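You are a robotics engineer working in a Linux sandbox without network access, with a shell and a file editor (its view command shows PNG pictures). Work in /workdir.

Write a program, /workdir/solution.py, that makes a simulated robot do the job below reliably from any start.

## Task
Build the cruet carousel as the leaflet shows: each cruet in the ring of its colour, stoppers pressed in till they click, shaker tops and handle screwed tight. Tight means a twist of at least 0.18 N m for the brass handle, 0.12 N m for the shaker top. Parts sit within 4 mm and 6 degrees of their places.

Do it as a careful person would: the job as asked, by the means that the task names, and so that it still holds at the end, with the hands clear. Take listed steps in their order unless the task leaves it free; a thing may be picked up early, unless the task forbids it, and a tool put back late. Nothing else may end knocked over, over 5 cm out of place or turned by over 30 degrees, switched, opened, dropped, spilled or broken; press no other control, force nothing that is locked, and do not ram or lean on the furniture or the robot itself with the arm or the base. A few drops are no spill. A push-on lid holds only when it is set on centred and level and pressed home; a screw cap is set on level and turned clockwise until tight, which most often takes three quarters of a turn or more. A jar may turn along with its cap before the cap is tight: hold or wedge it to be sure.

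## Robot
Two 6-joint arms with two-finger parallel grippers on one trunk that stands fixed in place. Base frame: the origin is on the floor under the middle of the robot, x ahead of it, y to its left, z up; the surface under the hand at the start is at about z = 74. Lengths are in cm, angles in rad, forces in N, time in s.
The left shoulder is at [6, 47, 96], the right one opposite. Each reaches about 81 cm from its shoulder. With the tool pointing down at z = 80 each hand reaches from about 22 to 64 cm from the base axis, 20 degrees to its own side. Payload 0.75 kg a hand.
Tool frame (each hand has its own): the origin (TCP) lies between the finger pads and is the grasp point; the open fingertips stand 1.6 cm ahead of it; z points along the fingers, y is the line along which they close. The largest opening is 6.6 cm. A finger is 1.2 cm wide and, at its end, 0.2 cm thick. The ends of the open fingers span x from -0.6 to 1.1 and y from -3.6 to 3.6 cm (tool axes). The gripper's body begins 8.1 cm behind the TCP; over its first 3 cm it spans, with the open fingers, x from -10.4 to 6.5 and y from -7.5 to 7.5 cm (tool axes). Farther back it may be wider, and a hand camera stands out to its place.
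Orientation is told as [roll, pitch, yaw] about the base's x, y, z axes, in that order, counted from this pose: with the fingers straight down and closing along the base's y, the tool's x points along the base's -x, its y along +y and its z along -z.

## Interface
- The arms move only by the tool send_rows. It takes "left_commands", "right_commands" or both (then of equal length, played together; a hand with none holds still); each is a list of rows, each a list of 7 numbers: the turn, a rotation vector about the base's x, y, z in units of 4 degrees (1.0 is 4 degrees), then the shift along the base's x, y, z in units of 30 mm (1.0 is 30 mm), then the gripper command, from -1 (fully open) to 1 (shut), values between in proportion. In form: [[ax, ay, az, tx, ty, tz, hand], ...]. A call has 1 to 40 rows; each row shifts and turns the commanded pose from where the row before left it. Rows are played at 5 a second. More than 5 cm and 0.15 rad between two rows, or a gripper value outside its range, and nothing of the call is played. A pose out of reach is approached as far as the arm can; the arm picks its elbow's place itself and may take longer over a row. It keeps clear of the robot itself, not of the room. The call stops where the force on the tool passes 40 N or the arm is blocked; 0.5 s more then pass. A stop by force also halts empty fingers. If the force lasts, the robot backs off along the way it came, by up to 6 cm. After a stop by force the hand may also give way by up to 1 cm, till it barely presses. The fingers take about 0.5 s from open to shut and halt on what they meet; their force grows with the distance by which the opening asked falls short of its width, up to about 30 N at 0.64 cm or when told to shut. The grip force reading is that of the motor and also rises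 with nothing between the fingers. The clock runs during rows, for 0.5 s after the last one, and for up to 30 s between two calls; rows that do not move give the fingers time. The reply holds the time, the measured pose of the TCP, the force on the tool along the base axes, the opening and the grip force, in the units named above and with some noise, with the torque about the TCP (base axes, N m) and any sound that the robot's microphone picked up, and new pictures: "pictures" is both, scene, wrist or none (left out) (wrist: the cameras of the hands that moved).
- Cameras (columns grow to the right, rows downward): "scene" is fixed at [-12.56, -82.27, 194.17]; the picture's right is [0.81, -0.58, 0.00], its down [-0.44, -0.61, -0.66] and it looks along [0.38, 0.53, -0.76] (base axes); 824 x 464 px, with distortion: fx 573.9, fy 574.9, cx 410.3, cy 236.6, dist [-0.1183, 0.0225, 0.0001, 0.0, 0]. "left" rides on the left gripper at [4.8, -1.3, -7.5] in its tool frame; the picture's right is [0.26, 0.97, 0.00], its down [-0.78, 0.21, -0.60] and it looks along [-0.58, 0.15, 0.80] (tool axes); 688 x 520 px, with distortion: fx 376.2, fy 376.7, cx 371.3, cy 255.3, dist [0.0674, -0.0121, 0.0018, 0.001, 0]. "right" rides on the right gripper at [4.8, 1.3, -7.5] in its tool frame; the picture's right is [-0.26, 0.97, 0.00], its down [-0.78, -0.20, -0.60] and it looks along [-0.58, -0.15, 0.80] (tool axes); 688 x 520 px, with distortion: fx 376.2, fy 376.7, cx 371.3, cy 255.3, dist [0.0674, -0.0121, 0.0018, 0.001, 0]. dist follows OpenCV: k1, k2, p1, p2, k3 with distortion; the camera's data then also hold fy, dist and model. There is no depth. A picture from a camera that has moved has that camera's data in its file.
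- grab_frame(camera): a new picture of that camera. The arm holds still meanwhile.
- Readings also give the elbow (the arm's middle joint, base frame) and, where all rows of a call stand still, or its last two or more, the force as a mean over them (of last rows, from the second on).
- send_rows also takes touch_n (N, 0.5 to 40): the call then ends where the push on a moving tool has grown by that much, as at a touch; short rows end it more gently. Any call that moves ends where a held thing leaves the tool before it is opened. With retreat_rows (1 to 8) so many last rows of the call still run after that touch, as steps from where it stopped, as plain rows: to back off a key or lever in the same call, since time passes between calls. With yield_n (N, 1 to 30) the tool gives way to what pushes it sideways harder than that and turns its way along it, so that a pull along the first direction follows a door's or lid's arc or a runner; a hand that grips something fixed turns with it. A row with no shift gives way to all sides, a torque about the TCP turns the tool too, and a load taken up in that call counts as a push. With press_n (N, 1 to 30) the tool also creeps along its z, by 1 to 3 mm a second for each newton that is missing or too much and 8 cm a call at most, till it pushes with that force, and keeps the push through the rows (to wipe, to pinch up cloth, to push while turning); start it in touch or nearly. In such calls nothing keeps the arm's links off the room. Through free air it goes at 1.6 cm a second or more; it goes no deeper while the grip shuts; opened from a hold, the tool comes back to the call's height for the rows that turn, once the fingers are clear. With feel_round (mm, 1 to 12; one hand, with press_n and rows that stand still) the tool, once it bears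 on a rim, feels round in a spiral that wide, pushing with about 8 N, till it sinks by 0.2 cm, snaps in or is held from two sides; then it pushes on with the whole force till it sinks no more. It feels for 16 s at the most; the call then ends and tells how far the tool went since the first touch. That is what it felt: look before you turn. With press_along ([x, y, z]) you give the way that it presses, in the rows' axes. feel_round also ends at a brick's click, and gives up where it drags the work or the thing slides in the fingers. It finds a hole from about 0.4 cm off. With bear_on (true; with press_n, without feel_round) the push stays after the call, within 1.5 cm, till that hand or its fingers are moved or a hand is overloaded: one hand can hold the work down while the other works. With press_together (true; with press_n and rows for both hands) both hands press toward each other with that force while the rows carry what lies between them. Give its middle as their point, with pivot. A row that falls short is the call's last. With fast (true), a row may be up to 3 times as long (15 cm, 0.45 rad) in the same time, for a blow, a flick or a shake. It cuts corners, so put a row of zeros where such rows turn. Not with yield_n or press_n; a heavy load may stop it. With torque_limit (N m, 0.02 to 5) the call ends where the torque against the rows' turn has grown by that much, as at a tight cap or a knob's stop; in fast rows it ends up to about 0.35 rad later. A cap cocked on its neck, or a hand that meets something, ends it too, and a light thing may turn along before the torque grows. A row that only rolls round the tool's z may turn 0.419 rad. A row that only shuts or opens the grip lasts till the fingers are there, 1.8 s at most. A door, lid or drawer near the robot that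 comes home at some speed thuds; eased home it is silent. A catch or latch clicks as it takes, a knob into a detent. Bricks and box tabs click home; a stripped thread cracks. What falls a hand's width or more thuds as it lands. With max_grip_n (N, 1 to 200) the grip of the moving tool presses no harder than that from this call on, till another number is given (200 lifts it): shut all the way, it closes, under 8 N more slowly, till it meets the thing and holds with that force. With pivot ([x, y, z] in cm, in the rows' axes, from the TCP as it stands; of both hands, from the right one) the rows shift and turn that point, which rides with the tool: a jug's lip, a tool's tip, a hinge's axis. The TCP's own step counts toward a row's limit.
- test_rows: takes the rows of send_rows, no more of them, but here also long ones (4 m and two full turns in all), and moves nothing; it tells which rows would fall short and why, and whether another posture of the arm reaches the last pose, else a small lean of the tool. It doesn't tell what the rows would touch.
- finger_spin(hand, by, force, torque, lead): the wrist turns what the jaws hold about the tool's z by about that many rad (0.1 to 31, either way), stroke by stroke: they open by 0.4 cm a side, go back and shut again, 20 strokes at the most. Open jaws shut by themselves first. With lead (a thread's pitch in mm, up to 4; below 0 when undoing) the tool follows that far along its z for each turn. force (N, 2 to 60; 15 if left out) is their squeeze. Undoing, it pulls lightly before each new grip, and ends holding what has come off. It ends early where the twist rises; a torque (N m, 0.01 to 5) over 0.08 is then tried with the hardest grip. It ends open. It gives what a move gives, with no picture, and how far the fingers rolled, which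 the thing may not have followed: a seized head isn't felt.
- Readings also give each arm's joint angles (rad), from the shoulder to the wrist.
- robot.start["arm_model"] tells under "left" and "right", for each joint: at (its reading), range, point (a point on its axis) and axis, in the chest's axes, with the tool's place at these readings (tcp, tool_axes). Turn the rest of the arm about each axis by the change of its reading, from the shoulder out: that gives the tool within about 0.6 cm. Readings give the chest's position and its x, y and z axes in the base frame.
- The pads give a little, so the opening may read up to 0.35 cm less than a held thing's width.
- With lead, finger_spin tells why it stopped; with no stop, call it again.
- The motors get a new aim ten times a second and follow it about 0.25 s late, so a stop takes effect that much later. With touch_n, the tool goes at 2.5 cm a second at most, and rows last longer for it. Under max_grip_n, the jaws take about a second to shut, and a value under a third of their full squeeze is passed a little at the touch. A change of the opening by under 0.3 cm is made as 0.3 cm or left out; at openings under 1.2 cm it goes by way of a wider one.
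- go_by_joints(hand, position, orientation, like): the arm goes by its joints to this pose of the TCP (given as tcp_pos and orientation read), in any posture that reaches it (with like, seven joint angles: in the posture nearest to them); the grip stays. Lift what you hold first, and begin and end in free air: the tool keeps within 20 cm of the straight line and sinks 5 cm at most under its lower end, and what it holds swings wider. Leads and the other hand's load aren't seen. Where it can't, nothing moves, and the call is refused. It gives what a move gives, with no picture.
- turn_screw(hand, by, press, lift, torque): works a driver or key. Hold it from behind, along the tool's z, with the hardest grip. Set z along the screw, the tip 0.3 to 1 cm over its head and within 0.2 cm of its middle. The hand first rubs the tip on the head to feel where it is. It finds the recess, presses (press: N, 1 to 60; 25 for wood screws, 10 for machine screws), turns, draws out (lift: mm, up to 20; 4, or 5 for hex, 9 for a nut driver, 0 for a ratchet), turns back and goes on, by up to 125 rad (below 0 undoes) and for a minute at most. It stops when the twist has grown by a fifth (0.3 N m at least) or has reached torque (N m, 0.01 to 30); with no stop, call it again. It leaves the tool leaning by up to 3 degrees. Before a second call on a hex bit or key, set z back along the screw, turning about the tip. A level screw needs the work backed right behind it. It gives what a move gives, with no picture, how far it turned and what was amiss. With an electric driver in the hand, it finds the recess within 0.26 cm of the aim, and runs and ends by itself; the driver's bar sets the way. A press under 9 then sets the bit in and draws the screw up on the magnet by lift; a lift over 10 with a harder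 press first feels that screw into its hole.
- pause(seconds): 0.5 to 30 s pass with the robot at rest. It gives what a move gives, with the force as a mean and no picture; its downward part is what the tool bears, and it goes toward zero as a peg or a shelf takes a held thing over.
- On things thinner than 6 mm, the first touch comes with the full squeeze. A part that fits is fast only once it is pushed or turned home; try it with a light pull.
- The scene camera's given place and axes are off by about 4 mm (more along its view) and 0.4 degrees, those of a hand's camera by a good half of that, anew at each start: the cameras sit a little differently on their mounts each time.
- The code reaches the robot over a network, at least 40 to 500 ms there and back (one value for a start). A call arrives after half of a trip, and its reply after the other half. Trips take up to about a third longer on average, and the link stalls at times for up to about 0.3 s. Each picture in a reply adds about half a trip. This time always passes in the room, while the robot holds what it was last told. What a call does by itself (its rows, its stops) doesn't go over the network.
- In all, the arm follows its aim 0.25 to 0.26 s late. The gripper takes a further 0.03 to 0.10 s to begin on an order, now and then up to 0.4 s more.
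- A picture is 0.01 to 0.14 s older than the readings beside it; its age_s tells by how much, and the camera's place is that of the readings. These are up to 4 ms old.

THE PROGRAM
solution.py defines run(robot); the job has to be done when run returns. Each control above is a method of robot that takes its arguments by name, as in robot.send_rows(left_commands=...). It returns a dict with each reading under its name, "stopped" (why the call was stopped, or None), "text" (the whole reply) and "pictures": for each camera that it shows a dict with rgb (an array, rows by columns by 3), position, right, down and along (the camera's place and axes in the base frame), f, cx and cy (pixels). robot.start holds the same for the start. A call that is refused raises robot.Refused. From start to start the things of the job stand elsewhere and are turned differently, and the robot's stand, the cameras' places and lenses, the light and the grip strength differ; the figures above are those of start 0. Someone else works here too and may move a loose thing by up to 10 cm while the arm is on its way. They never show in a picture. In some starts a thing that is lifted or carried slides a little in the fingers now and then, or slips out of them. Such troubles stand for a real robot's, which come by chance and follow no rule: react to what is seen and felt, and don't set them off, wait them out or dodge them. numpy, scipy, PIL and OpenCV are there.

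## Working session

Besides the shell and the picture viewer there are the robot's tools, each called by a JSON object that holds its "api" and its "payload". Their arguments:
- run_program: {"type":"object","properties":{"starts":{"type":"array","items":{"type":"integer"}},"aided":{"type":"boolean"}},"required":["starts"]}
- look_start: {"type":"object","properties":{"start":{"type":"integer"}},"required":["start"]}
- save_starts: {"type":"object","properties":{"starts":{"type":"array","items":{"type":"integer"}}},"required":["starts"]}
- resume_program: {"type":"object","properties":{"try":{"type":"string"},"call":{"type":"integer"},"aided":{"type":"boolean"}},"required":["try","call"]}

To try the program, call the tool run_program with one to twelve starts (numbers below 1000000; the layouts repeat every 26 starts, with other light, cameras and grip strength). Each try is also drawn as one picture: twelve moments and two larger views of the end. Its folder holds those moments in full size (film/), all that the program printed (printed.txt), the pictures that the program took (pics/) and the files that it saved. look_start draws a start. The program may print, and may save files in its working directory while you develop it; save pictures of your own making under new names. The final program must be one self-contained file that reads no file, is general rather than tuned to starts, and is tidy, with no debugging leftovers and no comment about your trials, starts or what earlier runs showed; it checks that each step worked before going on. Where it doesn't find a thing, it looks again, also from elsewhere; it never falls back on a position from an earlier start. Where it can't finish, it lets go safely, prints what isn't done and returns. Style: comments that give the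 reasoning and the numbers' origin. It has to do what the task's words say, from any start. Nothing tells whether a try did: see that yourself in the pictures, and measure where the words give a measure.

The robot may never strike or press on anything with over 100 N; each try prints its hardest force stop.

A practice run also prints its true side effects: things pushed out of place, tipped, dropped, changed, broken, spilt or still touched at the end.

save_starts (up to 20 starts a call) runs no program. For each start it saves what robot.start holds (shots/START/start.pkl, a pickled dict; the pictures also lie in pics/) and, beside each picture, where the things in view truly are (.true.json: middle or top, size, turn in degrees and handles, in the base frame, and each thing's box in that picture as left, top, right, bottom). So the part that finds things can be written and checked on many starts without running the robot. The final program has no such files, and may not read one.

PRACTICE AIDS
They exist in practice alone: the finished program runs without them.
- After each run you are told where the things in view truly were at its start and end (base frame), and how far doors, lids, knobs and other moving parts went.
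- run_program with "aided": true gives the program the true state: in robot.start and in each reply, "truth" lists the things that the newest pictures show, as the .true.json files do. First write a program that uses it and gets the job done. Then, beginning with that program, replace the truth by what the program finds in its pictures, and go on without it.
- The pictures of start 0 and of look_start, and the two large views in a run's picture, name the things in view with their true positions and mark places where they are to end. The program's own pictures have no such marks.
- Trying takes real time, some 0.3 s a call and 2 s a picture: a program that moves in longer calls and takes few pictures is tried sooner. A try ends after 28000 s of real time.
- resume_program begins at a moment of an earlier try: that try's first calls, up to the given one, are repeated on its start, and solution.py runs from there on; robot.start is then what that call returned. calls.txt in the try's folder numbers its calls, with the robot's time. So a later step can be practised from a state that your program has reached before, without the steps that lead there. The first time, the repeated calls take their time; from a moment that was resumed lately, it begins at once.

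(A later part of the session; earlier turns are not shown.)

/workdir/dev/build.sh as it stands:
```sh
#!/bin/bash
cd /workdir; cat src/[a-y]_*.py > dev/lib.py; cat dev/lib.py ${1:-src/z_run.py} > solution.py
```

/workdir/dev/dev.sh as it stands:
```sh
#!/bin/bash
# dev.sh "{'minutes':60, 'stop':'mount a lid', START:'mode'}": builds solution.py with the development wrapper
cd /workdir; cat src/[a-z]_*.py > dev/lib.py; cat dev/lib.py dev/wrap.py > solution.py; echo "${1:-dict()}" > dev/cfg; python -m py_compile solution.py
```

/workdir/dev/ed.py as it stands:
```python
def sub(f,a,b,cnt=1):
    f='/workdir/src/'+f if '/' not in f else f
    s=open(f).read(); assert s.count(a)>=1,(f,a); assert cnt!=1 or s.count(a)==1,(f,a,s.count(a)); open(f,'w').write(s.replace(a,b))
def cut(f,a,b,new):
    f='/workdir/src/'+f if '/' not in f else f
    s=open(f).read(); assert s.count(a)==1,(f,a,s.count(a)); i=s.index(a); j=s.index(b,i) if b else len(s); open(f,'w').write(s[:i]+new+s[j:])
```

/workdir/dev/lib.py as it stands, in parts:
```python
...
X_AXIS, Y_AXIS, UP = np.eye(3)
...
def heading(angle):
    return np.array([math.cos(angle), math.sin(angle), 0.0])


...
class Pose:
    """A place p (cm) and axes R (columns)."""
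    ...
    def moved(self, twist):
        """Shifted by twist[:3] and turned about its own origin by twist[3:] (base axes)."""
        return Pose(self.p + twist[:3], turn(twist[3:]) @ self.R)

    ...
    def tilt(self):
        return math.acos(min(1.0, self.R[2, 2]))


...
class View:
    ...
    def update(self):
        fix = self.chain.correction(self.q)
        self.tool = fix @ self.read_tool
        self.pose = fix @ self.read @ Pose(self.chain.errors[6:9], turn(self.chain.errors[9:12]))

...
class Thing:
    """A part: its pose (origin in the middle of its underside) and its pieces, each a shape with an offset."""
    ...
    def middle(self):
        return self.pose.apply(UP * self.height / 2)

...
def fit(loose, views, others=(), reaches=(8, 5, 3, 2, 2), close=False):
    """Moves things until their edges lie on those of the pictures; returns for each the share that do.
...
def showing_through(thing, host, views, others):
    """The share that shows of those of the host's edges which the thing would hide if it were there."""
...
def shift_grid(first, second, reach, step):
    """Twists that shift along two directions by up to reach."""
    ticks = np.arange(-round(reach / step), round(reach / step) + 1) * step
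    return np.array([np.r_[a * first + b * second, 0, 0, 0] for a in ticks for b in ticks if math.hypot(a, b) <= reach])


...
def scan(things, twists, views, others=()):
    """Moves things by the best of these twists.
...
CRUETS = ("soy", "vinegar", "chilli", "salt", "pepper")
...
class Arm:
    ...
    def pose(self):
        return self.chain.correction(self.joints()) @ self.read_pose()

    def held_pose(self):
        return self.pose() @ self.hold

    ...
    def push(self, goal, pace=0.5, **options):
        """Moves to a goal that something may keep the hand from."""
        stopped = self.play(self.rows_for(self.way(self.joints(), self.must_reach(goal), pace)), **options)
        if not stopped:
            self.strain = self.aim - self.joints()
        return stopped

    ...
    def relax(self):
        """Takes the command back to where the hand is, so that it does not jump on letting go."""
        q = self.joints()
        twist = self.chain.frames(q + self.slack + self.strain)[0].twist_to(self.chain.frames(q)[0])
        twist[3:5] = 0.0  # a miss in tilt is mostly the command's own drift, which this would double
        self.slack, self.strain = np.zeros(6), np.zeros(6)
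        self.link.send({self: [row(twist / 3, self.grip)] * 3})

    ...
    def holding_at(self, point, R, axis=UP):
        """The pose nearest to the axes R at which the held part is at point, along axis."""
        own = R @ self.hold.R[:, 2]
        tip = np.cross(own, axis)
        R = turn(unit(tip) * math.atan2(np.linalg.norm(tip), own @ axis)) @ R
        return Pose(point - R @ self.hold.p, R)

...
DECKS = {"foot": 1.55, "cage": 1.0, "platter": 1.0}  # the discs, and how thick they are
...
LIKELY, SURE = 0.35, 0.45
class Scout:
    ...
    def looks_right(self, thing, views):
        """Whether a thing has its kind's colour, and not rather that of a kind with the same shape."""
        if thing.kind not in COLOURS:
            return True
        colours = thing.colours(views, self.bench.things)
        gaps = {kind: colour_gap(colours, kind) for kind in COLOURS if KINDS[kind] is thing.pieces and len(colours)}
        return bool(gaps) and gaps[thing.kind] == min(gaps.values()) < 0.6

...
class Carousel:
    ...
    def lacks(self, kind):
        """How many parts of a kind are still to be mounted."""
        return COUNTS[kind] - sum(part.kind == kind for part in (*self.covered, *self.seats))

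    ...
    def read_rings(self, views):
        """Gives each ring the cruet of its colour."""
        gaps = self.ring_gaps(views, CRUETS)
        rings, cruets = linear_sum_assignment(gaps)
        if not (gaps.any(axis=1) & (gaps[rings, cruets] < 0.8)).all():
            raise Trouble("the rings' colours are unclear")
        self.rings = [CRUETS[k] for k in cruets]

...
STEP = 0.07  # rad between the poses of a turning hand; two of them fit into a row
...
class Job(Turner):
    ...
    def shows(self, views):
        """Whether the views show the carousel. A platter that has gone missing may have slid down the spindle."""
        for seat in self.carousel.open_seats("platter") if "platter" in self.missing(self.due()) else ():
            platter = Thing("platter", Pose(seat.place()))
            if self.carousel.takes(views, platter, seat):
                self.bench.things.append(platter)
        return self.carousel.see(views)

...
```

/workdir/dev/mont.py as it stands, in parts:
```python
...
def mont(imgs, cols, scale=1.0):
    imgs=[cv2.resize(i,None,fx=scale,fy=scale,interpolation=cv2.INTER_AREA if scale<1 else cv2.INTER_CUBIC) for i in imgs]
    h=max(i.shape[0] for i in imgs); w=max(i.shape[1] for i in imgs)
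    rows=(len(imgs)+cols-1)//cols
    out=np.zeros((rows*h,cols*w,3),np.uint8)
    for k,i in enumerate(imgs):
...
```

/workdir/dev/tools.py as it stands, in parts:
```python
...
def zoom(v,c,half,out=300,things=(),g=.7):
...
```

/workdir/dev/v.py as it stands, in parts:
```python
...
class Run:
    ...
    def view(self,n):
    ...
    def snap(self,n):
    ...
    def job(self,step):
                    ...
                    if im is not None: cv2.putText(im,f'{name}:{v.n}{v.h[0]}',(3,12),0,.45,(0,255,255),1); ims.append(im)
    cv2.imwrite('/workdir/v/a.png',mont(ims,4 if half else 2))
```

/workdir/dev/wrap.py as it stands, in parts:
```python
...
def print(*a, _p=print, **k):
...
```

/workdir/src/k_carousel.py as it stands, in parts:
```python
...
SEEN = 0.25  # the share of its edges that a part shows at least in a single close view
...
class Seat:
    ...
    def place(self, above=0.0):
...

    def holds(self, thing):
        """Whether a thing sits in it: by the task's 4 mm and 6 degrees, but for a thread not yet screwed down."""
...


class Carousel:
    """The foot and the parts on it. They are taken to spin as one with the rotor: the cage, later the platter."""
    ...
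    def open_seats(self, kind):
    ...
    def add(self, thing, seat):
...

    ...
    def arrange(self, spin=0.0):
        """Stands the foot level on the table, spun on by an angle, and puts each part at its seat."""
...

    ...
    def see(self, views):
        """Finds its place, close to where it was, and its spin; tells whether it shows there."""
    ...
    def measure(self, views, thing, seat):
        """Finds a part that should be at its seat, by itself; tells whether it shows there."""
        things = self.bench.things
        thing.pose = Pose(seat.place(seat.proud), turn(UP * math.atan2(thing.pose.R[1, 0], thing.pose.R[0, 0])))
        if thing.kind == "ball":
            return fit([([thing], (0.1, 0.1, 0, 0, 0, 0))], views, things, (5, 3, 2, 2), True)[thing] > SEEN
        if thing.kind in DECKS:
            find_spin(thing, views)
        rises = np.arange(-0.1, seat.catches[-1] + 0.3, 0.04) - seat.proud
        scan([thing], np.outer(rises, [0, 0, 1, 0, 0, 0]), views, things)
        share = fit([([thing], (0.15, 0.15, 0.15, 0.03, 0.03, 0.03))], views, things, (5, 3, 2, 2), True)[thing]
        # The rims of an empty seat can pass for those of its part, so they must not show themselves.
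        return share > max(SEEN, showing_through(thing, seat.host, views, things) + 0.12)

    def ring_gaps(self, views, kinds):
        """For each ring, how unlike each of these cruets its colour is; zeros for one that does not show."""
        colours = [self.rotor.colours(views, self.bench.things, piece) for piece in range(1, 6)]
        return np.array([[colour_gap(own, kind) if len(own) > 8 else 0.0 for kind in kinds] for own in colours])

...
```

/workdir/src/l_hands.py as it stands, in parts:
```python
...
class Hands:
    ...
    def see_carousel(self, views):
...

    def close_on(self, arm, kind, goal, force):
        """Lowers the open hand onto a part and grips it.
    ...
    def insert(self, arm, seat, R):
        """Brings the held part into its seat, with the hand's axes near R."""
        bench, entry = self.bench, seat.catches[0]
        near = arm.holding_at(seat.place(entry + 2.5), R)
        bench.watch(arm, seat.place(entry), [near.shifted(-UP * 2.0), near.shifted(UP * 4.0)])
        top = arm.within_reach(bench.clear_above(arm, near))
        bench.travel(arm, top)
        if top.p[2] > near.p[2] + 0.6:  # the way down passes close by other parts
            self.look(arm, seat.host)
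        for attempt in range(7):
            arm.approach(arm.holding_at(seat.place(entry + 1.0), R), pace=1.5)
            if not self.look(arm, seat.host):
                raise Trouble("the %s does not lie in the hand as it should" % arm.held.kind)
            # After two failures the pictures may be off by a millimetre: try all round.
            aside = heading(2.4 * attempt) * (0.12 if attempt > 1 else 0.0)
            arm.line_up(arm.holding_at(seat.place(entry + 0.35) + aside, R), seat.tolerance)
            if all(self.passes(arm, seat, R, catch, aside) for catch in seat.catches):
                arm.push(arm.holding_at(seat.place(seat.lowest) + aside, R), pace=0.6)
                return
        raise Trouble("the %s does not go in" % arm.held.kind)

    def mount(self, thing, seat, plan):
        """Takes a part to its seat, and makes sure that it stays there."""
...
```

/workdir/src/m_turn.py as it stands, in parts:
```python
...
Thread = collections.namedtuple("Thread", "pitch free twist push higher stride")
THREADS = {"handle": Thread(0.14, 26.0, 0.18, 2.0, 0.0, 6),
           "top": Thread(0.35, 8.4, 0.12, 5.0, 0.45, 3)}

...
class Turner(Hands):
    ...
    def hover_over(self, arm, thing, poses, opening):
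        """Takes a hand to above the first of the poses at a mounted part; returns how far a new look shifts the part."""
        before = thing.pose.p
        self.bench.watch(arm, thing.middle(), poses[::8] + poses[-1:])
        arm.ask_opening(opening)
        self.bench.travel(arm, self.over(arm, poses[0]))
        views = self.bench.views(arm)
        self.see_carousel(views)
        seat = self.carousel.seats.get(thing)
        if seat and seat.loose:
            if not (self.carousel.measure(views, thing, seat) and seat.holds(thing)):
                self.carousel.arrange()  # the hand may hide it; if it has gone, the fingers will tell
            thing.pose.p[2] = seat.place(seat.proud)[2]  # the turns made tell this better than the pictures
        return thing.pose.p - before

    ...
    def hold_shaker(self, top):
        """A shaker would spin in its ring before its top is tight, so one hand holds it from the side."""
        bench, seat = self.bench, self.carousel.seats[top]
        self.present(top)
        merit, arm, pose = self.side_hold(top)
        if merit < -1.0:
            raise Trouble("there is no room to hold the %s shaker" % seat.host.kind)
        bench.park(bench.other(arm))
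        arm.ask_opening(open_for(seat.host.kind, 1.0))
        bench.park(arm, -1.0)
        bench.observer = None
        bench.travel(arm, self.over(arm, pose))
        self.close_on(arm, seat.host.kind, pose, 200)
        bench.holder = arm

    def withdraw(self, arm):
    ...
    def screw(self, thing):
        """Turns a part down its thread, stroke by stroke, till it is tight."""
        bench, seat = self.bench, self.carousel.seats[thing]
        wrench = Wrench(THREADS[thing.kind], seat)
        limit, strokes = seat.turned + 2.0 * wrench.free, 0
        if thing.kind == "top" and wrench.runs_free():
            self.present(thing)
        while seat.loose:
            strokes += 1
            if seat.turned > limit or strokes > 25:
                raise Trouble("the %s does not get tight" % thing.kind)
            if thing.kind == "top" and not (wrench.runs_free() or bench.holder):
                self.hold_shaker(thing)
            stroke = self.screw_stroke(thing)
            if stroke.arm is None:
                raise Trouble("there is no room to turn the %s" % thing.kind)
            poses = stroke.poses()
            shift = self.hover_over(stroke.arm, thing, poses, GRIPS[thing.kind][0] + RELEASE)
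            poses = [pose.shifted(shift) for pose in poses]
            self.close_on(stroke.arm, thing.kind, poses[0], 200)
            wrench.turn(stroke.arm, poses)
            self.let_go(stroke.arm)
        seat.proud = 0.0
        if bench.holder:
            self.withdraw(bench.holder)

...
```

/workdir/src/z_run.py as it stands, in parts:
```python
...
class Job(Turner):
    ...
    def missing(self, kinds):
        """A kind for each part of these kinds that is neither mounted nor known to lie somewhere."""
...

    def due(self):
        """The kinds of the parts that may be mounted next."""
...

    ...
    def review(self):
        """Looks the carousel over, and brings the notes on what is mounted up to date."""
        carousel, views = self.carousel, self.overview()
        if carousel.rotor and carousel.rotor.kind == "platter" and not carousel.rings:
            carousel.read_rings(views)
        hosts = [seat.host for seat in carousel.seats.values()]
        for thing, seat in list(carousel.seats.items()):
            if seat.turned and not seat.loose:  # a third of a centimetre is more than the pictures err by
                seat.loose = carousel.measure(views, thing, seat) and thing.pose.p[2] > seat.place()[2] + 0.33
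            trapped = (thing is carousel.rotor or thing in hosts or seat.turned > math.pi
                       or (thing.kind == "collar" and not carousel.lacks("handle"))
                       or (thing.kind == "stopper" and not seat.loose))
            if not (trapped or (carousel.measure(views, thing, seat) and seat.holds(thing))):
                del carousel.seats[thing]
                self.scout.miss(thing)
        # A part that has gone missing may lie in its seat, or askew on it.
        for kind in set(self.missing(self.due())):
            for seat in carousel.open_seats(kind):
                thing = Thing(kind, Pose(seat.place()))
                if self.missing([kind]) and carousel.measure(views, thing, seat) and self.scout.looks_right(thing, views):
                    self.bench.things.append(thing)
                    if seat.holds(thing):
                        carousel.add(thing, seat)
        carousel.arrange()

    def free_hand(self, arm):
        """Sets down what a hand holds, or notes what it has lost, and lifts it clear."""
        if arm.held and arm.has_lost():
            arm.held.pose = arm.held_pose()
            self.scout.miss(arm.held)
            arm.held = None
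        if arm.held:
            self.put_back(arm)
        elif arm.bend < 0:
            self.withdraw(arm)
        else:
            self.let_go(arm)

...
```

```bash
cd /workdir/dev; export PYTHONPATH=.:$PYTHONPATH; python - <<'E'
import glob,re,collections,numpy as np
S=collections.defaultdict(list)
for f in sorted(glob.glob('/workdir/runs/02[789]_*/log.txt')+glob.glob('/workdir/runs/031_*/log.txt')):
    L=open(f).read().splitlines(); kind=None
    for i,l in enumerate(L):
        m=re.search(r'>mount (\w+)',l)
        if m: kind=m.group(1)
        if '>let_go' in l and '.push' in L[i-1] and kind:
            z=float(re.search(r'miss \[(.*?)\]',L[i-1]).group(1).split()[2])
            nxt=[x for x in L[i:i+12] if '.measure' in x or 'PRINT' in x][:1]
            ok=nxt and 'True' in nxt[0] and not any('PRINT' in x for x in L[i:i+9])
            S['cruet' if kind in('salt','pepper','soy','vinegar','chilli') else kind].append((z,bool(ok),f[14:25]))
for k,v in S.items():
    print(k,len(v),np.percentile([z for z,ok,_ in v if ok],[0,10,50,90,97,100]).round(1),[(z,n) for z,ok,n in v if not ok])
E
sed -n '/^def fit/,/^def best_twist/p' ../src/d_shape.py
```

```text
cage 38 [2.  2.4 3.1 4.2 4.7 5.6] []
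ball 177 [-2.5 -1.4 -0.2  1.4  2.   3.2] [(0.2, '029_start45')]
platter 37 [1.4 2.  2.7 3.6 4.3 4.6] []
collar 28 [1.2 2.3 3.  3.2 3.3 3.5] []
handle 28 [1.5 1.7 2.3 2.6 2.9 3. ] []
cruet 159 [-0.9  1.1  1.9  2.6  3.5  6.2] [(1.2, '031_start9/')]
lid 26 [0.7 1.2 1.8 2.3 3.2 5.3] []
stopper 71 [1.  1.4 2.  2.8 3.  3.1] [(1.2, '027_start11'), (3.0, '027_start20'), (1.6, '027_start20'), (2.6, '027_start3/'), (0.7, '028_start14'), (2.0, '028_start14'), (3.8, '028_start15'), (1.1, '028_start15'), (1.7, '028_start17'), (2.6, '028_start17'), (1.1, '028_start23'), (2.2, '028_start23'), (1.2, '028_start25'), (2.2, '028_start25'), (0.5, '029_start36'), (1.9, '029_start36'), (2.4, '029_start37'), (0.5, '029_start44'), (2.7, '029_start44'), (4.1, '029_start46'), (1.9, '029_start46')]
top 56 [1.4 1.8 2.8 3.6 5.  6.1] [(7.9, '031_start14'), (7.9, '031_start18')]
def fit(loose, views, others=(), reaches=(8, 5, 3, 2, 2), close=False):
    """Moves things until their edges lie on those of the pictures; returns for each the share that do.

    loose lists (things, spread): these things may be off together, about the first one's origin, by
    six sizes (cm, rad) along the base axes, or by twists given as rows. Each view may be off by the
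    half millimetre that the calibration leaves. In close work, though, places count as the working
    hand sees them: its view, the first, stays, and the others are shifted to agree with it.
    """
    bases = [np.diag(spread) if np.ndim(spread) == 1 else np.array(spread) for _, spread in loose]
    bases = [basis[np.abs(basis).sum(axis=1) > 0] for basis in bases]
    ends = np.cumsum([0] + [len(basis) for basis in bases])
    twists = {thing: np.zeros((ends[-1], 6)) for group, _ in loose for thing in group}
    for (group, _), basis, first in zip(loose, bases, ends):
        for thing in group:
            swing = np.cross(basis[:, 3:], thing.pose.p - group[0].pose.p)
            twists[thing][first:first + len(basis)] = np.c_[basis[:, :3] + swing, basis[:, 3:]]
    total, others = np.zeros(ends[-1]), list(dict.fromkeys([*twists, *others]))
    gives = [0.0] + [0.1] * (len(views) - 1) if close else [0.05] * len(views)
    drifts = np.zeros((len(views), 3))
    for reach in reaches:
        H, g, solutions = np.eye(len(total)), -total, []
        tally = {thing: np.array([0.0, 5.0]) for thing in twists}
        for view, give, drift in zip(views, gives, drifts):
            N = np.zeros((len(total) + 4,) * 2)
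            for thing, twist in twists.items():
                J, offset, weight, _ = edge_equations(thing, view, others, reach)
                A = np.c_[J[:, :3] * give, J @ twist.T, offset]
                N += A.T @ (A * weight[:, None])
                tally[thing] += weight.sum(), len(weight)
            N[:3, -1] -= drift
            solutions.append(np.linalg.solve(N[:3, :3] + np.eye(3), N[:3, 3:]))
            N = N[3:, 3:] - N[3:, :3] @ solutions[-1]
            H, g = H + N[:-1, :-1], g + N[:-1, -1]
        step = np.linalg.solve(H, g)
        total = total + step
        for thing, twist in twists.items():
            thing.pose = thing.pose.moved(step @ twist)
        for view, give, drift, solved in zip(views, gives, drifts, solutions) if close else ():
            drift += solved @ np.r_[-step, 1.0]
            view.shift(give * solved @ np.r_[step, -1.0])
    # A ball mirrors its surroundings, so its faint edge says little about whether it is there.
    return {thing: thing.glint(views, others) if thing.kind == "ball" else good / count
            for thing, (good, count) in tally.items()}


def showing_through(thing, host, views, others):
    """The share that shows of those of the host's edges which the thing would hide if it were there."""
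    good, count = 0.0, 5.0
    for view in views:
        points, normals = host.outline(view, [other for other in others if other is not thing], 3.0)
        behind = thing.blocks(points, view.pose.p)
        if behind.sum() > 3:
            offset, clear = nearest_edges(view, view.project(points[behind]), normals[behind], 2)
            good, count = good + (clear / (1 + offset ** 2) ** 2).sum(), count + behind.sum()
    return good / count


def shift_grid(first, second, reach, step):
    """Twists that shift along two directions by up to reach."""
    ticks = np.arange(-round(reach / step), round(reach / step) + 1) * step
    return np.array([np.r_[a * first + b * second, 0, 0, 0] for a in ticks for b in ticks if math.hypot(a, b) <= reach])


def best_twist(things, twists, views, others):
```

```bash
cd /workdir/dev; export PYTHONPATH=.:$PYTHONPATH; cat > /tmp/e4.py <<'E'
from ed import *
cut('k_carousel.py','        rises = np.arange(-0.1, seat.catches','    def ring_gaps','''        start, rises = thing.pose, np.arange(-0.1, seat.catches[-1] + 0.3, 0.04) - seat.proud
        scan([thing], np.outer(rises, [0, 0, 1, 0, 0, 0]), views, things)
        share = fit([([thing], (0.15, 0.15, 0.15, 0.03, 0.03, 0.03))], views, things, (5, 3, 2, 2), True)[thing]
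        if share < LIKELY:  # it may sit askew; but so wide a search also finds more by chance
            found, thing.pose = thing.pose, start
            askew = self.find_askew(views, thing, rises[::3]) - 0.1
            share, thing.pose = max((share, found), (askew, thing.pose), key=lambda trial: trial[0])
        # The rims of an empty seat can pass for those of its part, so they must not show themselves.
        return share > max(SEEN, showing_through(thing, seat.host, views, things) + 0.12)

    def find_askew(self, views, thing, rises):
        """Searches for a part up to 7 mm and 17 degrees off where it is thought to be; returns the share that shows."""
        things, level, trials = self.bench.things, thing.pose, []
        shifts = np.concatenate([shift_grid(X_AXIS, Y_AXIS, 0.7, 0.1) + np.r_[UP * rise, 0, 0, 0] for rise in rises])
        for tip in [np.zeros(3)] + [0.2 * heading(k * math.pi / 3) for k in range(6)]:
            thing.pose = level.moved(np.r_[-np.cross(tip, UP * thing.height / 2), tip])
            scan([thing], shifts, views, things)
            trials.append((fit([([thing], (0.1, 0.1, 0.1, 0.06, 0.06, 0))], views, things, (5, 3, 2, 2))[thing], thing.pose))
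            if trials[-1][0] > SURE:
                break
        share, thing.pose = max(trials, key=lambda trial: trial[0])
        return share

''')
E
python /tmp/e4.py; cd ..; dev/dev.sh; cd dev; cat > y2.py <<'E'
from v import *
import re,lib
def views_at(R,J,ns):
    V=[R.view(n) for n in ns]
    for v in V: v.chain=[a for a in J.bench.arms if a.side==v.h][0].chain; v.update()
    return V
ims=[]
for a in sys.argv[1:]:
    name,step=a.split(':'); R=Run(name.replace('.','_start')); J=R.job(int(step)); L=open(R.dir+'/log.txt').read()
    n0=int(re.search(r'(\d+) +\S+ +== STEP %s '%step,L).group(1)); ns=[n for n in R.meta if n>n0][:3]
    V=views_at(R,J,ns); c=J.carousel; print(a,ns,c.see(V))
    todo=list(c.seats.items())[1:]+[(Thing('top',Pose(s.place())),s) for s in c.open_seats('top')]
    fa=Carousel.find_askew; 
    for t,s in todo:
        out=[]; Carousel.find_askew=lambda *a:(out.append(fa(*a)),out[-1])[1]
        t0=time.time(); r=c.measure(V,t,s); print('  ',t.kind,s.host.kind,r,np.round(out,2),(10*(t.pose.p-s.place())).round(1),round(math.degrees(t.pose.tilt())),'holds',s.holds(t),'thr %.2f'%showing_through(t,s.host,V,J.bench.things),'%.1fs'%(time.time()-t0))
        if t.kind=='top': ims+=[zoom(v,t.middle(),4,220,[t]) for v in V]
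    Carousel.find_askew=fa
cv2.imwrite('/workdir/v/a.png',mont([i for i in ims if i is not None],6))
E
grep -A1 PRINT ../runs/031_start{14,18,13,20,9}/log.txt | grep STEP | cut -c1-90
```

```text
../runs/031_start14/log.txt- 201  398.5 == STEP 11 check cpu 71 MB 302 min 9.8
../runs/031_start14/log.txt- 255  517.7 == STEP 13 check cpu 131 MB 302 min 12.8
../runs/031_start18/log.txt- 308  565.4 == STEP 14 check cpu 70 MB 291 min 13.8
../runs/031_start18/log.txt- 362  663.8 == STEP 16 check cpu 92 MB 291 min 16.1
../runs/031_start13/log.txt- 326  655.5 == STEP 14 check cpu 76 MB 291 min 15.5
../runs/031_start13/log.txt- 377  772.3 == STEP 16 check cpu 101 MB 291 min 18.1
../runs/031_start20/log.txt- 325  610.5 == STEP 14 check cpu 100 MB 301 min 14.7
../runs/031_start20/log.txt- 376  719.6 == STEP 16 check cpu 126 MB 301 min 17.2
../runs/031_start9/log.txt-  56  116.0 == STEP 2 check cpu 26 MB 278 min 3.1
../runs/031_start9/log.txt- 247  474.3 == STEP 12 check cpu 36 MB 281 min 10.4
```

```bash
cd /workdir/dev; export PYTHONPATH=.:$PYTHONPATH; python y2.py 031.14:11 031.18:14 031.13:12 031.20:12 2>&1 | tail -30
```

```text
031.14:11 [209, 211, 213] True
   pepper platter False [0.27] [-0.6 -0.6 -0. ] 1 holds True thr 0.14 0.6s
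   salt platter False [0.4] [-1.1 -2.3 -2.5] 1 holds True thr 0.25 0.6s
   top pepper False [0.27] [-0.2 -0.2  0.2] 2 holds True thr 0.17 0.5s
   top salt False [0.29] [0.1 0.4 3.5] 1 holds True thr 0.39 0.5s
031.18:14 [315, 317, 319] True
   pepper platter True [] [-0.1  0.1 -0.3] 1 holds True thr 0.17 0.1s
   salt platter True [0.3] [-0.2  0.7  0.2] 1 holds True thr 0.14 0.5s
   top pepper True [] [-0.3 -0.4  0.2] 2 holds True thr 0.18 0.1s
   top salt True [0.44] [-5.9  3.1 11.1] 12 holds False thr 0.19 0.4s
031.13:12 [281, 283, 285] True
   pepper platter True [] [ 0.4  0.5 -1.6] 2 holds True thr 0.22 0.1s
   salt platter True [0.38] [-1.8 -2.4 -1.5] 1 holds True thr 0.15 0.5s
   top pepper True [] [-0.1 -0.   0.4] 2 holds True thr 0.15 0.1s
   top salt False [0.39] [-3.2  0.5 -1.8] 11 holds False thr 0.44 0.4s
031.20:12 [279, 281, 283] True
   salt platter True [0.48] [-1.   1.5 -1.2] 2 holds True thr 0.15 0.2s
   pepper platter True [] [-0.3 -1.1 -0.2] 2 holds True thr 0.24 0.1s
   top pepper True [] [0.2 0.7 1. ] 4 holds True thr 0.13 0.1s
   top salt False [0.29] [0.5 0.3 4.2] 3 holds True thr 0.50 0.5s
```

View /workdir/v/a.png

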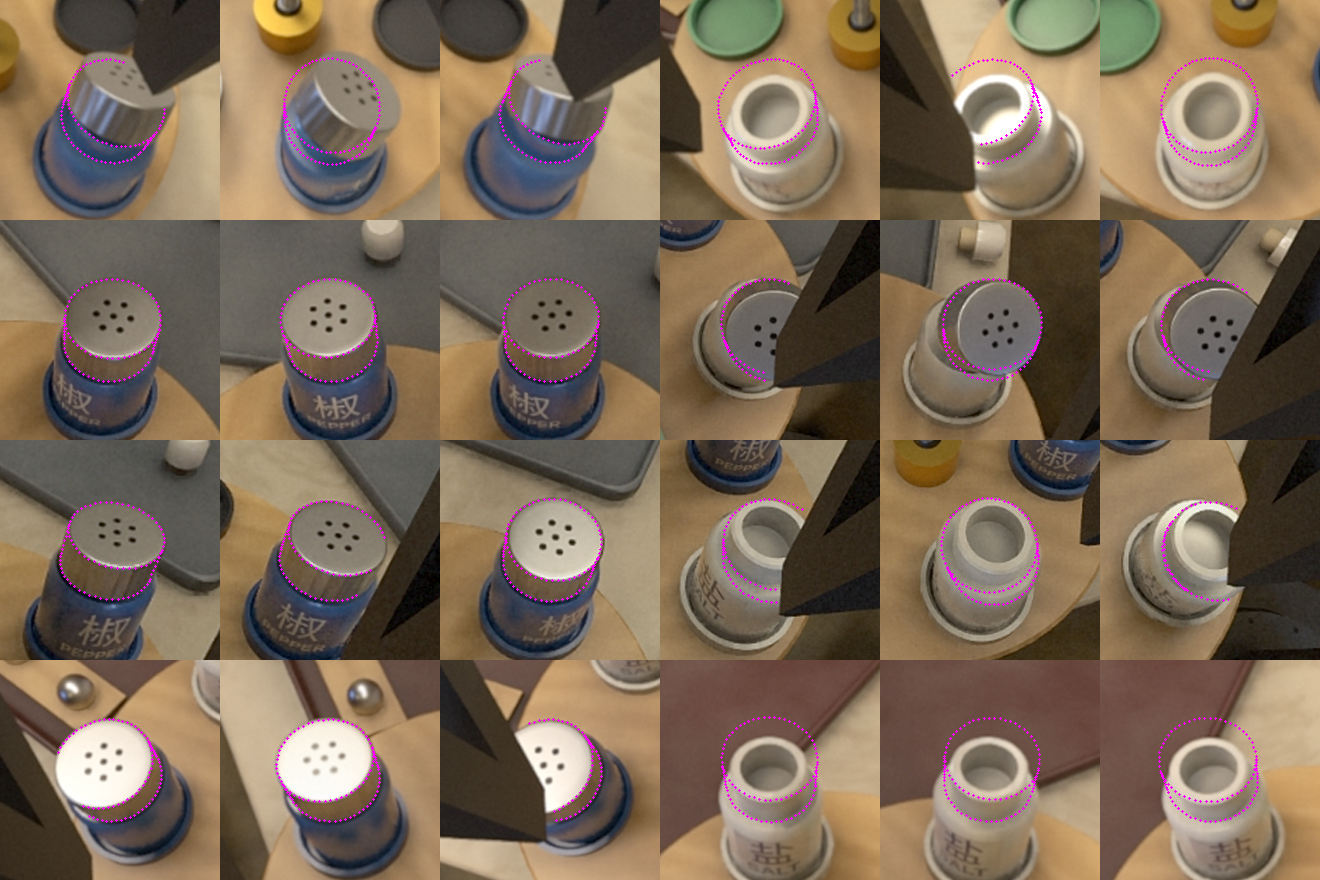

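```bash
cd /workdir/dev; export PYTHONPATH=.:$PYTHONPATH; cat > /tmp/e5.py <<'E'
from ed import *
sub('k_carousel.py','up to 7 mm and 17 degrees off','up to 1 cm and 17 degrees off')
sub('k_carousel.py','shift_grid(X_AXIS, Y_AXIS, 0.7, 0.1) + np.r_','shift_grid(X_AXIS, Y_AXIS, 1.0, 0.1) + np.r_')
sub('m_turn.py','''        self.see_carousel(views)
        seat = self.carousel.seats.get(thing)
        if seat and seat.loose:
            if not (self.carousel.measure(views, thing, seat) and seat.holds(thing)):
''','''        # A hand that holds a shaker hides much of the carousel, and may have drawn the shaker aside.
        if not self.bench.holder:
            self.see_carousel(views)
        seat = self.carousel.seats.get(thing)
        if seat and seat.loose:
            if not (self.carousel.measure(views, thing, seat) and (self.bench.holder or seat.holds(thing))):
''')
sub('m_turn.py','Thread(0.35, 8.4, 0.12, 5.0, 0.45, 3)','Thread(0.35, 8.4, 0.12, 7.0, 0.45, 3)')
sub('m_turn.py','seat.turned + 2.0 * wrench.free, 0','seat.turned + 2.5 * wrench.free, 0')
sub('m_turn.py','''        self.close_on(arm, seat.host.kind, pose, 200)
''','''        self.close_on(arm, seat.host.kind, pose, 200)
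        arm.relax()
''')
sub('l_hands.py','''                arm.push(arm.holding_at(seat.place(seat.lowest) + aside, R), pace=0.6)
                return
''','''                arm.push(arm.holding_at(seat.place(seat.lowest) + aside, R), pace=0.6)
                # One that stays 4 mm above its rest is cocked; if it does so thrice, it is the height that errs.
                if arm.held_pose().p[2] < seat.place(seat.lowest + 0.65)[2] or attempt > 1:
                    return
''')
sub('z_run.py','''        hosts = [seat.host for seat in carousel.seats.values()]
''','''        self.look_in_seats(views)  # first of all, as what lies there hides a part of its host
        hosts = [seat.host for seat in carousel.seats.values()]
''')
cut('z_run.py','        # A part that has gone missing may lie in its seat','    def free_hand','''        self.look_in_seats(views)

    def look_in_seats(self, views):
        """A part that has gone missing may lie in its seat, or askew on it."""
        carousel = self.carousel
        for kind in set(self.missing(self.due())):
            for seat in carousel.open_seats(kind):
                thing = Thing(kind, Pose(seat.place()))
                if self.missing([kind]) and carousel.measure(views, thing, seat) and self.scout.looks_right(thing, views):
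                    self.bench.things.append(thing)
                    if seat.holds(thing):
                        carousel.add(thing, seat)
        carousel.arrange()

''')
E
python /tmp/e5.py; cd ..; dev/dev.sh; cd dev; python y2.py 031.14:11 031.18:14 031.13:12 2>&1 | tail -30; cat > y3.py <<'E'
# the held looks again, with the top alone
from v import *
import re,lib,glob
ims=[]
for d in sorted(glob.glob('/workdir/runs/031_*')):
    R=Run(os.path.basename(d)); L=open(d+'/log.txt').read().splitlines(); held=False; step=0
    for l in L:
        m=re.search(r'== STEP (\d+)',l)
        if m: step=int(m.group(1)); held=False
        held|='HOLD' in l
        if held and ' fit foot' in l:
            n=int(l.split()[0]); V,T,Lo=R.snap(n); J=R.job(step); c=J.carousel
            F=[f for f in R.fits if max(v[0] for v in f['views'])<n-1 and any(k[0]=='foot' for k in f['things'])][-1]
            foot=[k for k in F['things'] if k[0]=='foot'][0]; c.foot.pose=Pose(foot[1],foot[2]); c.arrange()
            t,s=[(t,s) for t,s in c.seats.items() if t.kind=='top' and s.loose][0] if any(s.loose for s in c.seats.values()) else [(t,s) for t,s in c.seats.items() if t.kind=='top'][-1]
            s.proud=.04; out=[]; fa=Carousel.find_askew; Carousel.find_askew=lambda *a:(out.append(fa(*a)),out[-1])[1]
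            r=c.measure(V,t,s); Carousel.find_askew=fa
            print(d[14:],n,r,np.round(out,2),(10*(t.pose.p-s.place())).round(1),round(math.degrees(t.pose.tilt())))
            ims.append(zoom(V[0],t.middle(),3.2,200,[t]))
cv2.imwrite('/workdir/v/a.png',mont([i for i in ims if i is not None],7))
E
python y3.py
```

```text
031.14:11 [209, 211, 213] True
   pepper platter False [0.27] [-0.6 -0.6 -0. ] 1 holds True thr 0.14 0.9s
   salt platter False [0.4] [-1.1 -2.3 -2.5] 1 holds True thr 0.25 0.8s
   top pepper False [0.27] [-0.2 -0.2  0.2] 2 holds True thr 0.17 0.7s
   top salt False [0.29] [0.1 0.4 3.5] 1 holds True thr 0.39 0.7s
031.18:14 [315, 317, 319] True
   pepper platter True [] [-0.1  0.1 -0.3] 1 holds True thr 0.17 0.1s
   salt platter True [0.3] [-0.2  0.7  0.2] 1 holds True thr 0.14 0.7s
   top pepper True [] [-0.3 -0.4  0.2] 2 holds True thr 0.18 0.0s
   top salt True [0.44] [-5.9  3.1 11.1] 12 holds False thr 0.19 0.6s
031.13:12 [281, 283, 285] True
   pepper platter True [] [ 0.4  0.5 -1.6] 2 holds True thr 0.22 0.1s
   salt platter True [0.38] [-1.8 -2.4 -1.5] 1 holds True thr 0.15 0.8s
   top pepper True [] [-0.1 -0.   0.4] 2 holds True thr 0.15 0.1s
   top salt False [0.39] [-3.2  0.5 -1.8] 11 holds False thr 0.44 0.7s
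031_start0 248 True [0.41] [0.8 5.7 4.9] 11
031_start0 269 True [0.73] [-1.6  5.8  3.1] 5
031_start0 292 True [0.7] [-0.   3.6  2.6] 4
031_start0 314 True [] [0.8 0.3 4.9] 4
031_start0 360 True [0.66] [ 3.7  2.5 -0.3] 2
031_start0 360 True [0.66] [ 3.7  2.5 -0.3] 2
031_start0 376 True [] [0.5 0.8 0.1] 2
031_start0 398 True [] [ 1.7 -0.5  1.2] 3
031_start0 494 True [] [ 1.8  0.1 -0.4] 1
031_start0 521 True [0.46] [8.5 5.1 3.4] 2
031_start11 252 True [0.54] [-4.9  2.1 -1. ] 1
031_start11 275 True [0.51] [-7.6  1.8 -2.1] 1
031_start11 304 True [0.69] [-4.8  1.  -0.1] 2
031_start13 235 True [] [-0.1  1.7  1.1] 4
031_start13 257 True [] [ 0.5  0.  -0.1] 2
031_start18 255 True [] [0.7 0.6 1.8] 2
031_start20 250 True [] [-0.1 -0.5  1.3] 4
031_start5 251 True [] [ 1.6 -1.7  0.8] 3
031_start5 266 True [] [ 0.2 -1.3  0.5] 4
031_start5 266 True [] [ 0.2 -1.3  0.5] 4
031_start5 376 True [0.68] [-2.7 -1.1  0.2] 3
031_start5 391 True [0.6] [-3.5  0.  -1.7] 3
031_start5 391 True [0.6] [-3.5  0.  -1.7] 3
031_start5 414 True [0.64] [-3.  -2.2 -0.8] 3
```

View /workdir/v/a.png

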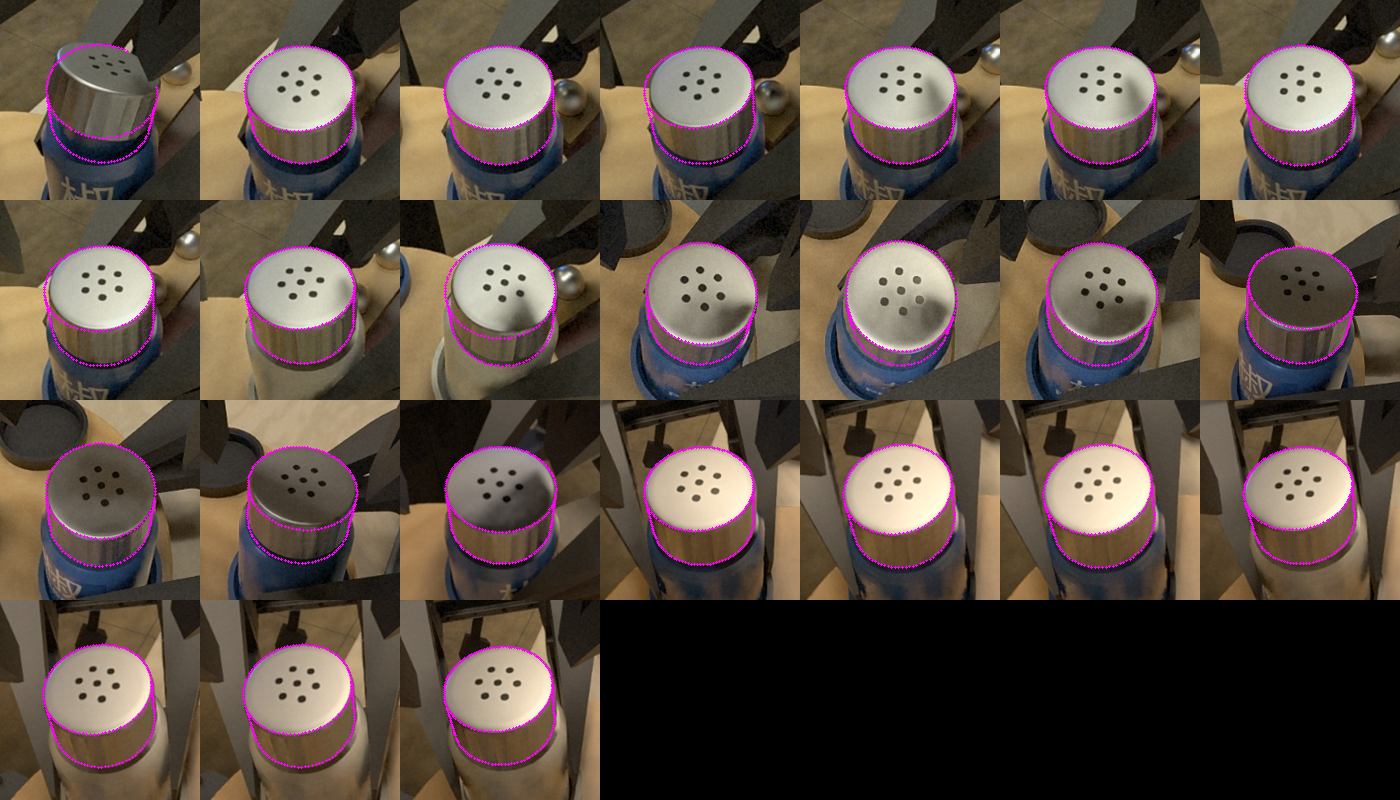

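```bash
cd /workdir/dev; export PYTHONPATH=.:$PYTHONPATH; cat > /tmp/e6.py <<'E'
from ed import *
sub('k_carousel.py','up to 1 cm and 17 degrees off','up to 1 cm and 25 degrees off')
sub('k_carousel.py','if share < LIKELY:  # it may sit askew; but so wide a search also finds more by chance','if share < SURE and thing.kind not in DECKS:  # it may sit askew; but a wide search finds more by chance')
sub('k_carousel.py','[0.2 * heading(k * math.pi / 3) for k in range(6)]','[0.09 * math.sqrt(k) * heading(2.4 * k) for k in range(1, 20)]')
sub('k_carousel.py','trials[-1][0] > SURE:','trials[-1][0] > SURE + 0.1:')
E
python /tmp/e6.py; cd ..; dev/dev.sh; cd dev; python y2.py 031.14:11 031.18:14 031.13:12 2>&1 | tail -30; python y3.py
```

```text
031.14:11 [209, 211, 213] True
   pepper platter False [0.29] [-0.6 -0.6 -0. ] 1 holds True thr 0.14 2.3s
   salt platter False [0.4] [-1.1 -2.3 -2.5] 1 holds True thr 0.25 2.3s
   top pepper True [0.39] [ 1.9 -2.3  4.9] 27 holds False thr 0.13 2.0s
   top salt False [0.3] [-4.7 -2.2 -1.4] 18 holds False thr 0.34 1.9s
031.18:14 [315, 317, 319] True
   pepper platter True [] [-0.1  0.1 -0.3] 1 holds True thr 0.17 0.1s
   salt platter True [0.34] [-0.2  0.7  0.2] 1 holds True thr 0.14 1.9s
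   top pepper True [] [-0.3 -0.4  0.2] 2 holds True thr 0.18 0.1s
   top salt True [0.46] [-6.8  2.1 11.5] 19 holds False thr 0.18 1.6s
031.13:12 [281, 283, 285] True
   pepper platter True [] [ 0.4  0.5 -1.6] 2 holds True thr 0.22 0.1s
   salt platter True [0.38] [-1.8 -2.4 -1.5] 1 holds True thr 0.15 2.0s
   top pepper True [] [-0.1 -0.   0.4] 2 holds True thr 0.15 0.1s
   top salt False [0.38] [-0.6  5.1  0.1] 23 holds False thr 0.42 1.8s
031_start0 248 True [0.69] [0.7 5.1 8.4] 23
031_start0 269 True [0.73] [-1.6  5.8  3.1] 5
031_start0 292 True [0.7] [-0.   3.6  2.6] 4
031_start0 314 True [0.64] [-1.9  3.7  0.5] 2
031_start0 360 True [0.66] [ 3.7  2.5 -0.3] 2
031_start0 360 True [0.66] [ 3.7  2.5 -0.3] 2
031_start0 376 True [] [0.5 0.8 0.1] 2
031_start0 398 True [0.69] [ 1.   0.9 -0.2] 3
031_start0 494 True [] [ 1.8  0.1 -0.4] 1
031_start0 521 True [0.64] [6.5 6.5 0.7] 5
031_start11 252 True [0.56] [-6.5  3.5  2.4] 5
031_start11 275 True [0.57] [-6.   3.2 -0.4] 8
031_start11 304 True [0.69] [-4.8  1.  -0.1] 2
031_start13 235 True [] [-0.1  1.7  1.1] 4
031_start13 257 True [] [ 0.5  0.  -0.1] 2
031_start18 255 True [] [0.7 0.6 1.8] 2
031_start20 250 True [] [-0.1 -0.5  1.3] 4
031_start5 251 True [] [ 1.6 -1.7  0.8] 3
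031_start5 266 True [] [ 0.2 -1.3  0.5] 4
031_start5 266 True [] [ 0.2 -1.3  0.5] 4
031_start5 376 True [0.68] [-2.7 -1.1  0.2] 3
031_start5 391 True [0.6] [-3.5  0.  -1.7] 3
031_start5 391 True [0.6] [-3.5  0.  -1.7] 3
031_start5 414 True [0.64] [-3.  -2.2 -0.8] 3
```

```bash
cd /workdir/dev; export PYTHONPATH=.:$PYTHONPATH; cat > y4.py <<'E'
# empty and full seats in the reviews of full runs: what does the askew search find?
from v import *
import re,lib,glob
def views_at(R,J,ns):
    V=[R.view(n) for n in ns]
    for v in V: v.chain=[a for a in J.bench.arms if a.side==v.h][0].chain; v.update()
    return V
fa=Carousel.find_askew; out=[]; Carousel.find_askew=lambda *a:(out.append(fa(*a)),out[-1])[1]
for name in sys.argv[1:]:
    R=Run(name.replace('.','_start')); L=open(R.dir+'/log.txt').read(); done=set()
    for n0,step in re.findall(r'(\d+) +\S+ +== STEP (\d+) check',L):
        J=R.job(int(step)); J.bench.holder=None; c=J.carousel
        if not c.rotor or c.rotor.kind!='platter' or len(c.seats) in done or len(c.seats)>11: continue
        done.add(len(c.seats))
        i=L.index('>overview',L.index('== STEP %s '%step)); n1=int(L[:i].rsplit('\n',1)[1].split()[0])
        V=views_at(R,J,[n for n in R.meta if n>n1][:3]); ok=c.see(V)
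        if not c.rings: c.read_rings(V)
        kinds=['collar'] if c.lacks('collar') else ['handle'] if c.lacks('handle') else [*CRUETS,'lid','stopper','top']
        res=[]
        for k in kinds:
            for s in c.open_seats(k):
                t=Thing(k,Pose(s.place())); out.clear(); r=c.measure(V,t,s)
                res.append('%s %s%.2f/%.2f'%(k[:3],'TRUE%s '%J.scout.looks_right(t,V) if r else '',out[0] if out else 9,showing_through(t,s.host,V,J.bench.things)))
        print(name,n0,ok,' | '.join(res),flush=True)
E
(python y4.py 028.23 029.35 029.36 028.10 > /tmp/a.txt 2>&1 &); python y4.py 028.13 029.29 028.16 029.31 027.7 027.12 > /tmp/b.txt 2>&1; sleep 5; cat /tmp/a.txt /tmp/b.txt
```

```text
028.23 308 True col 0.27/0.38
028.23 507 True soy 0.15/0.58 | vin 0.17/0.58 | chi 0.22/0.43 | sal 0.25/0.36 | pep 0.22/0.45
029.35 300 True col 0.28/0.38
029.35 598 True soy 0.16/0.77 | vin 0.17/0.78 | chi 0.24/0.61 | sal 0.23/0.41 | pep 0.24/0.38
029.36 265 True col 0.27/0.32
029.36 479 True soy 0.21/0.67 | vin 0.22/0.54 | chi 0.24/0.44 | sal 0.24/0.28 | pep 0.19/0.53
029.36 715 True sto 0.33/0.39 | top 0.33/0.13 | top 0.32/0.46
028.10 286 True col 0.31/0.39
028.13 436 True soy 0.16/0.62 | vin 0.22/0.55 | chi 0.36/0.39 | sal 0.26/0.27 | pep 0.24/0.42
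028.13 553 True vin 0.27/0.46 | lid 0.37/0.45 | sto 0.37/0.27 | top 0.31/0.45 | top 0.31/0.34
029.29 424 True soy 0.17/0.46 | vin 0.22/0.51 | chi 0.28/0.42 | sal 0.27/0.37 | pep 0.21/0.38
029.29 636 True sto 0.35/0.32 | top 0.31/0.36 | top 0.36/0.37
028.16 468 True soy 0.16/0.64 | vin 0.21/0.48 | chi 0.22/0.52 | sal 0.28/0.42 | pep 0.23/0.47
Traceback (most recent call last):
  File "/workdir/dev/y4.py", line 17, in <module>
    if not c.rings: c.read_rings(V)
                    ~~~~~~~~~~~~^^^
  File "/workdir/dev/lib.py", line 2033, in read_rings
    raise Trouble("the rings' colours are unclear")
lib.Trouble: the rings' colours are unclear
```

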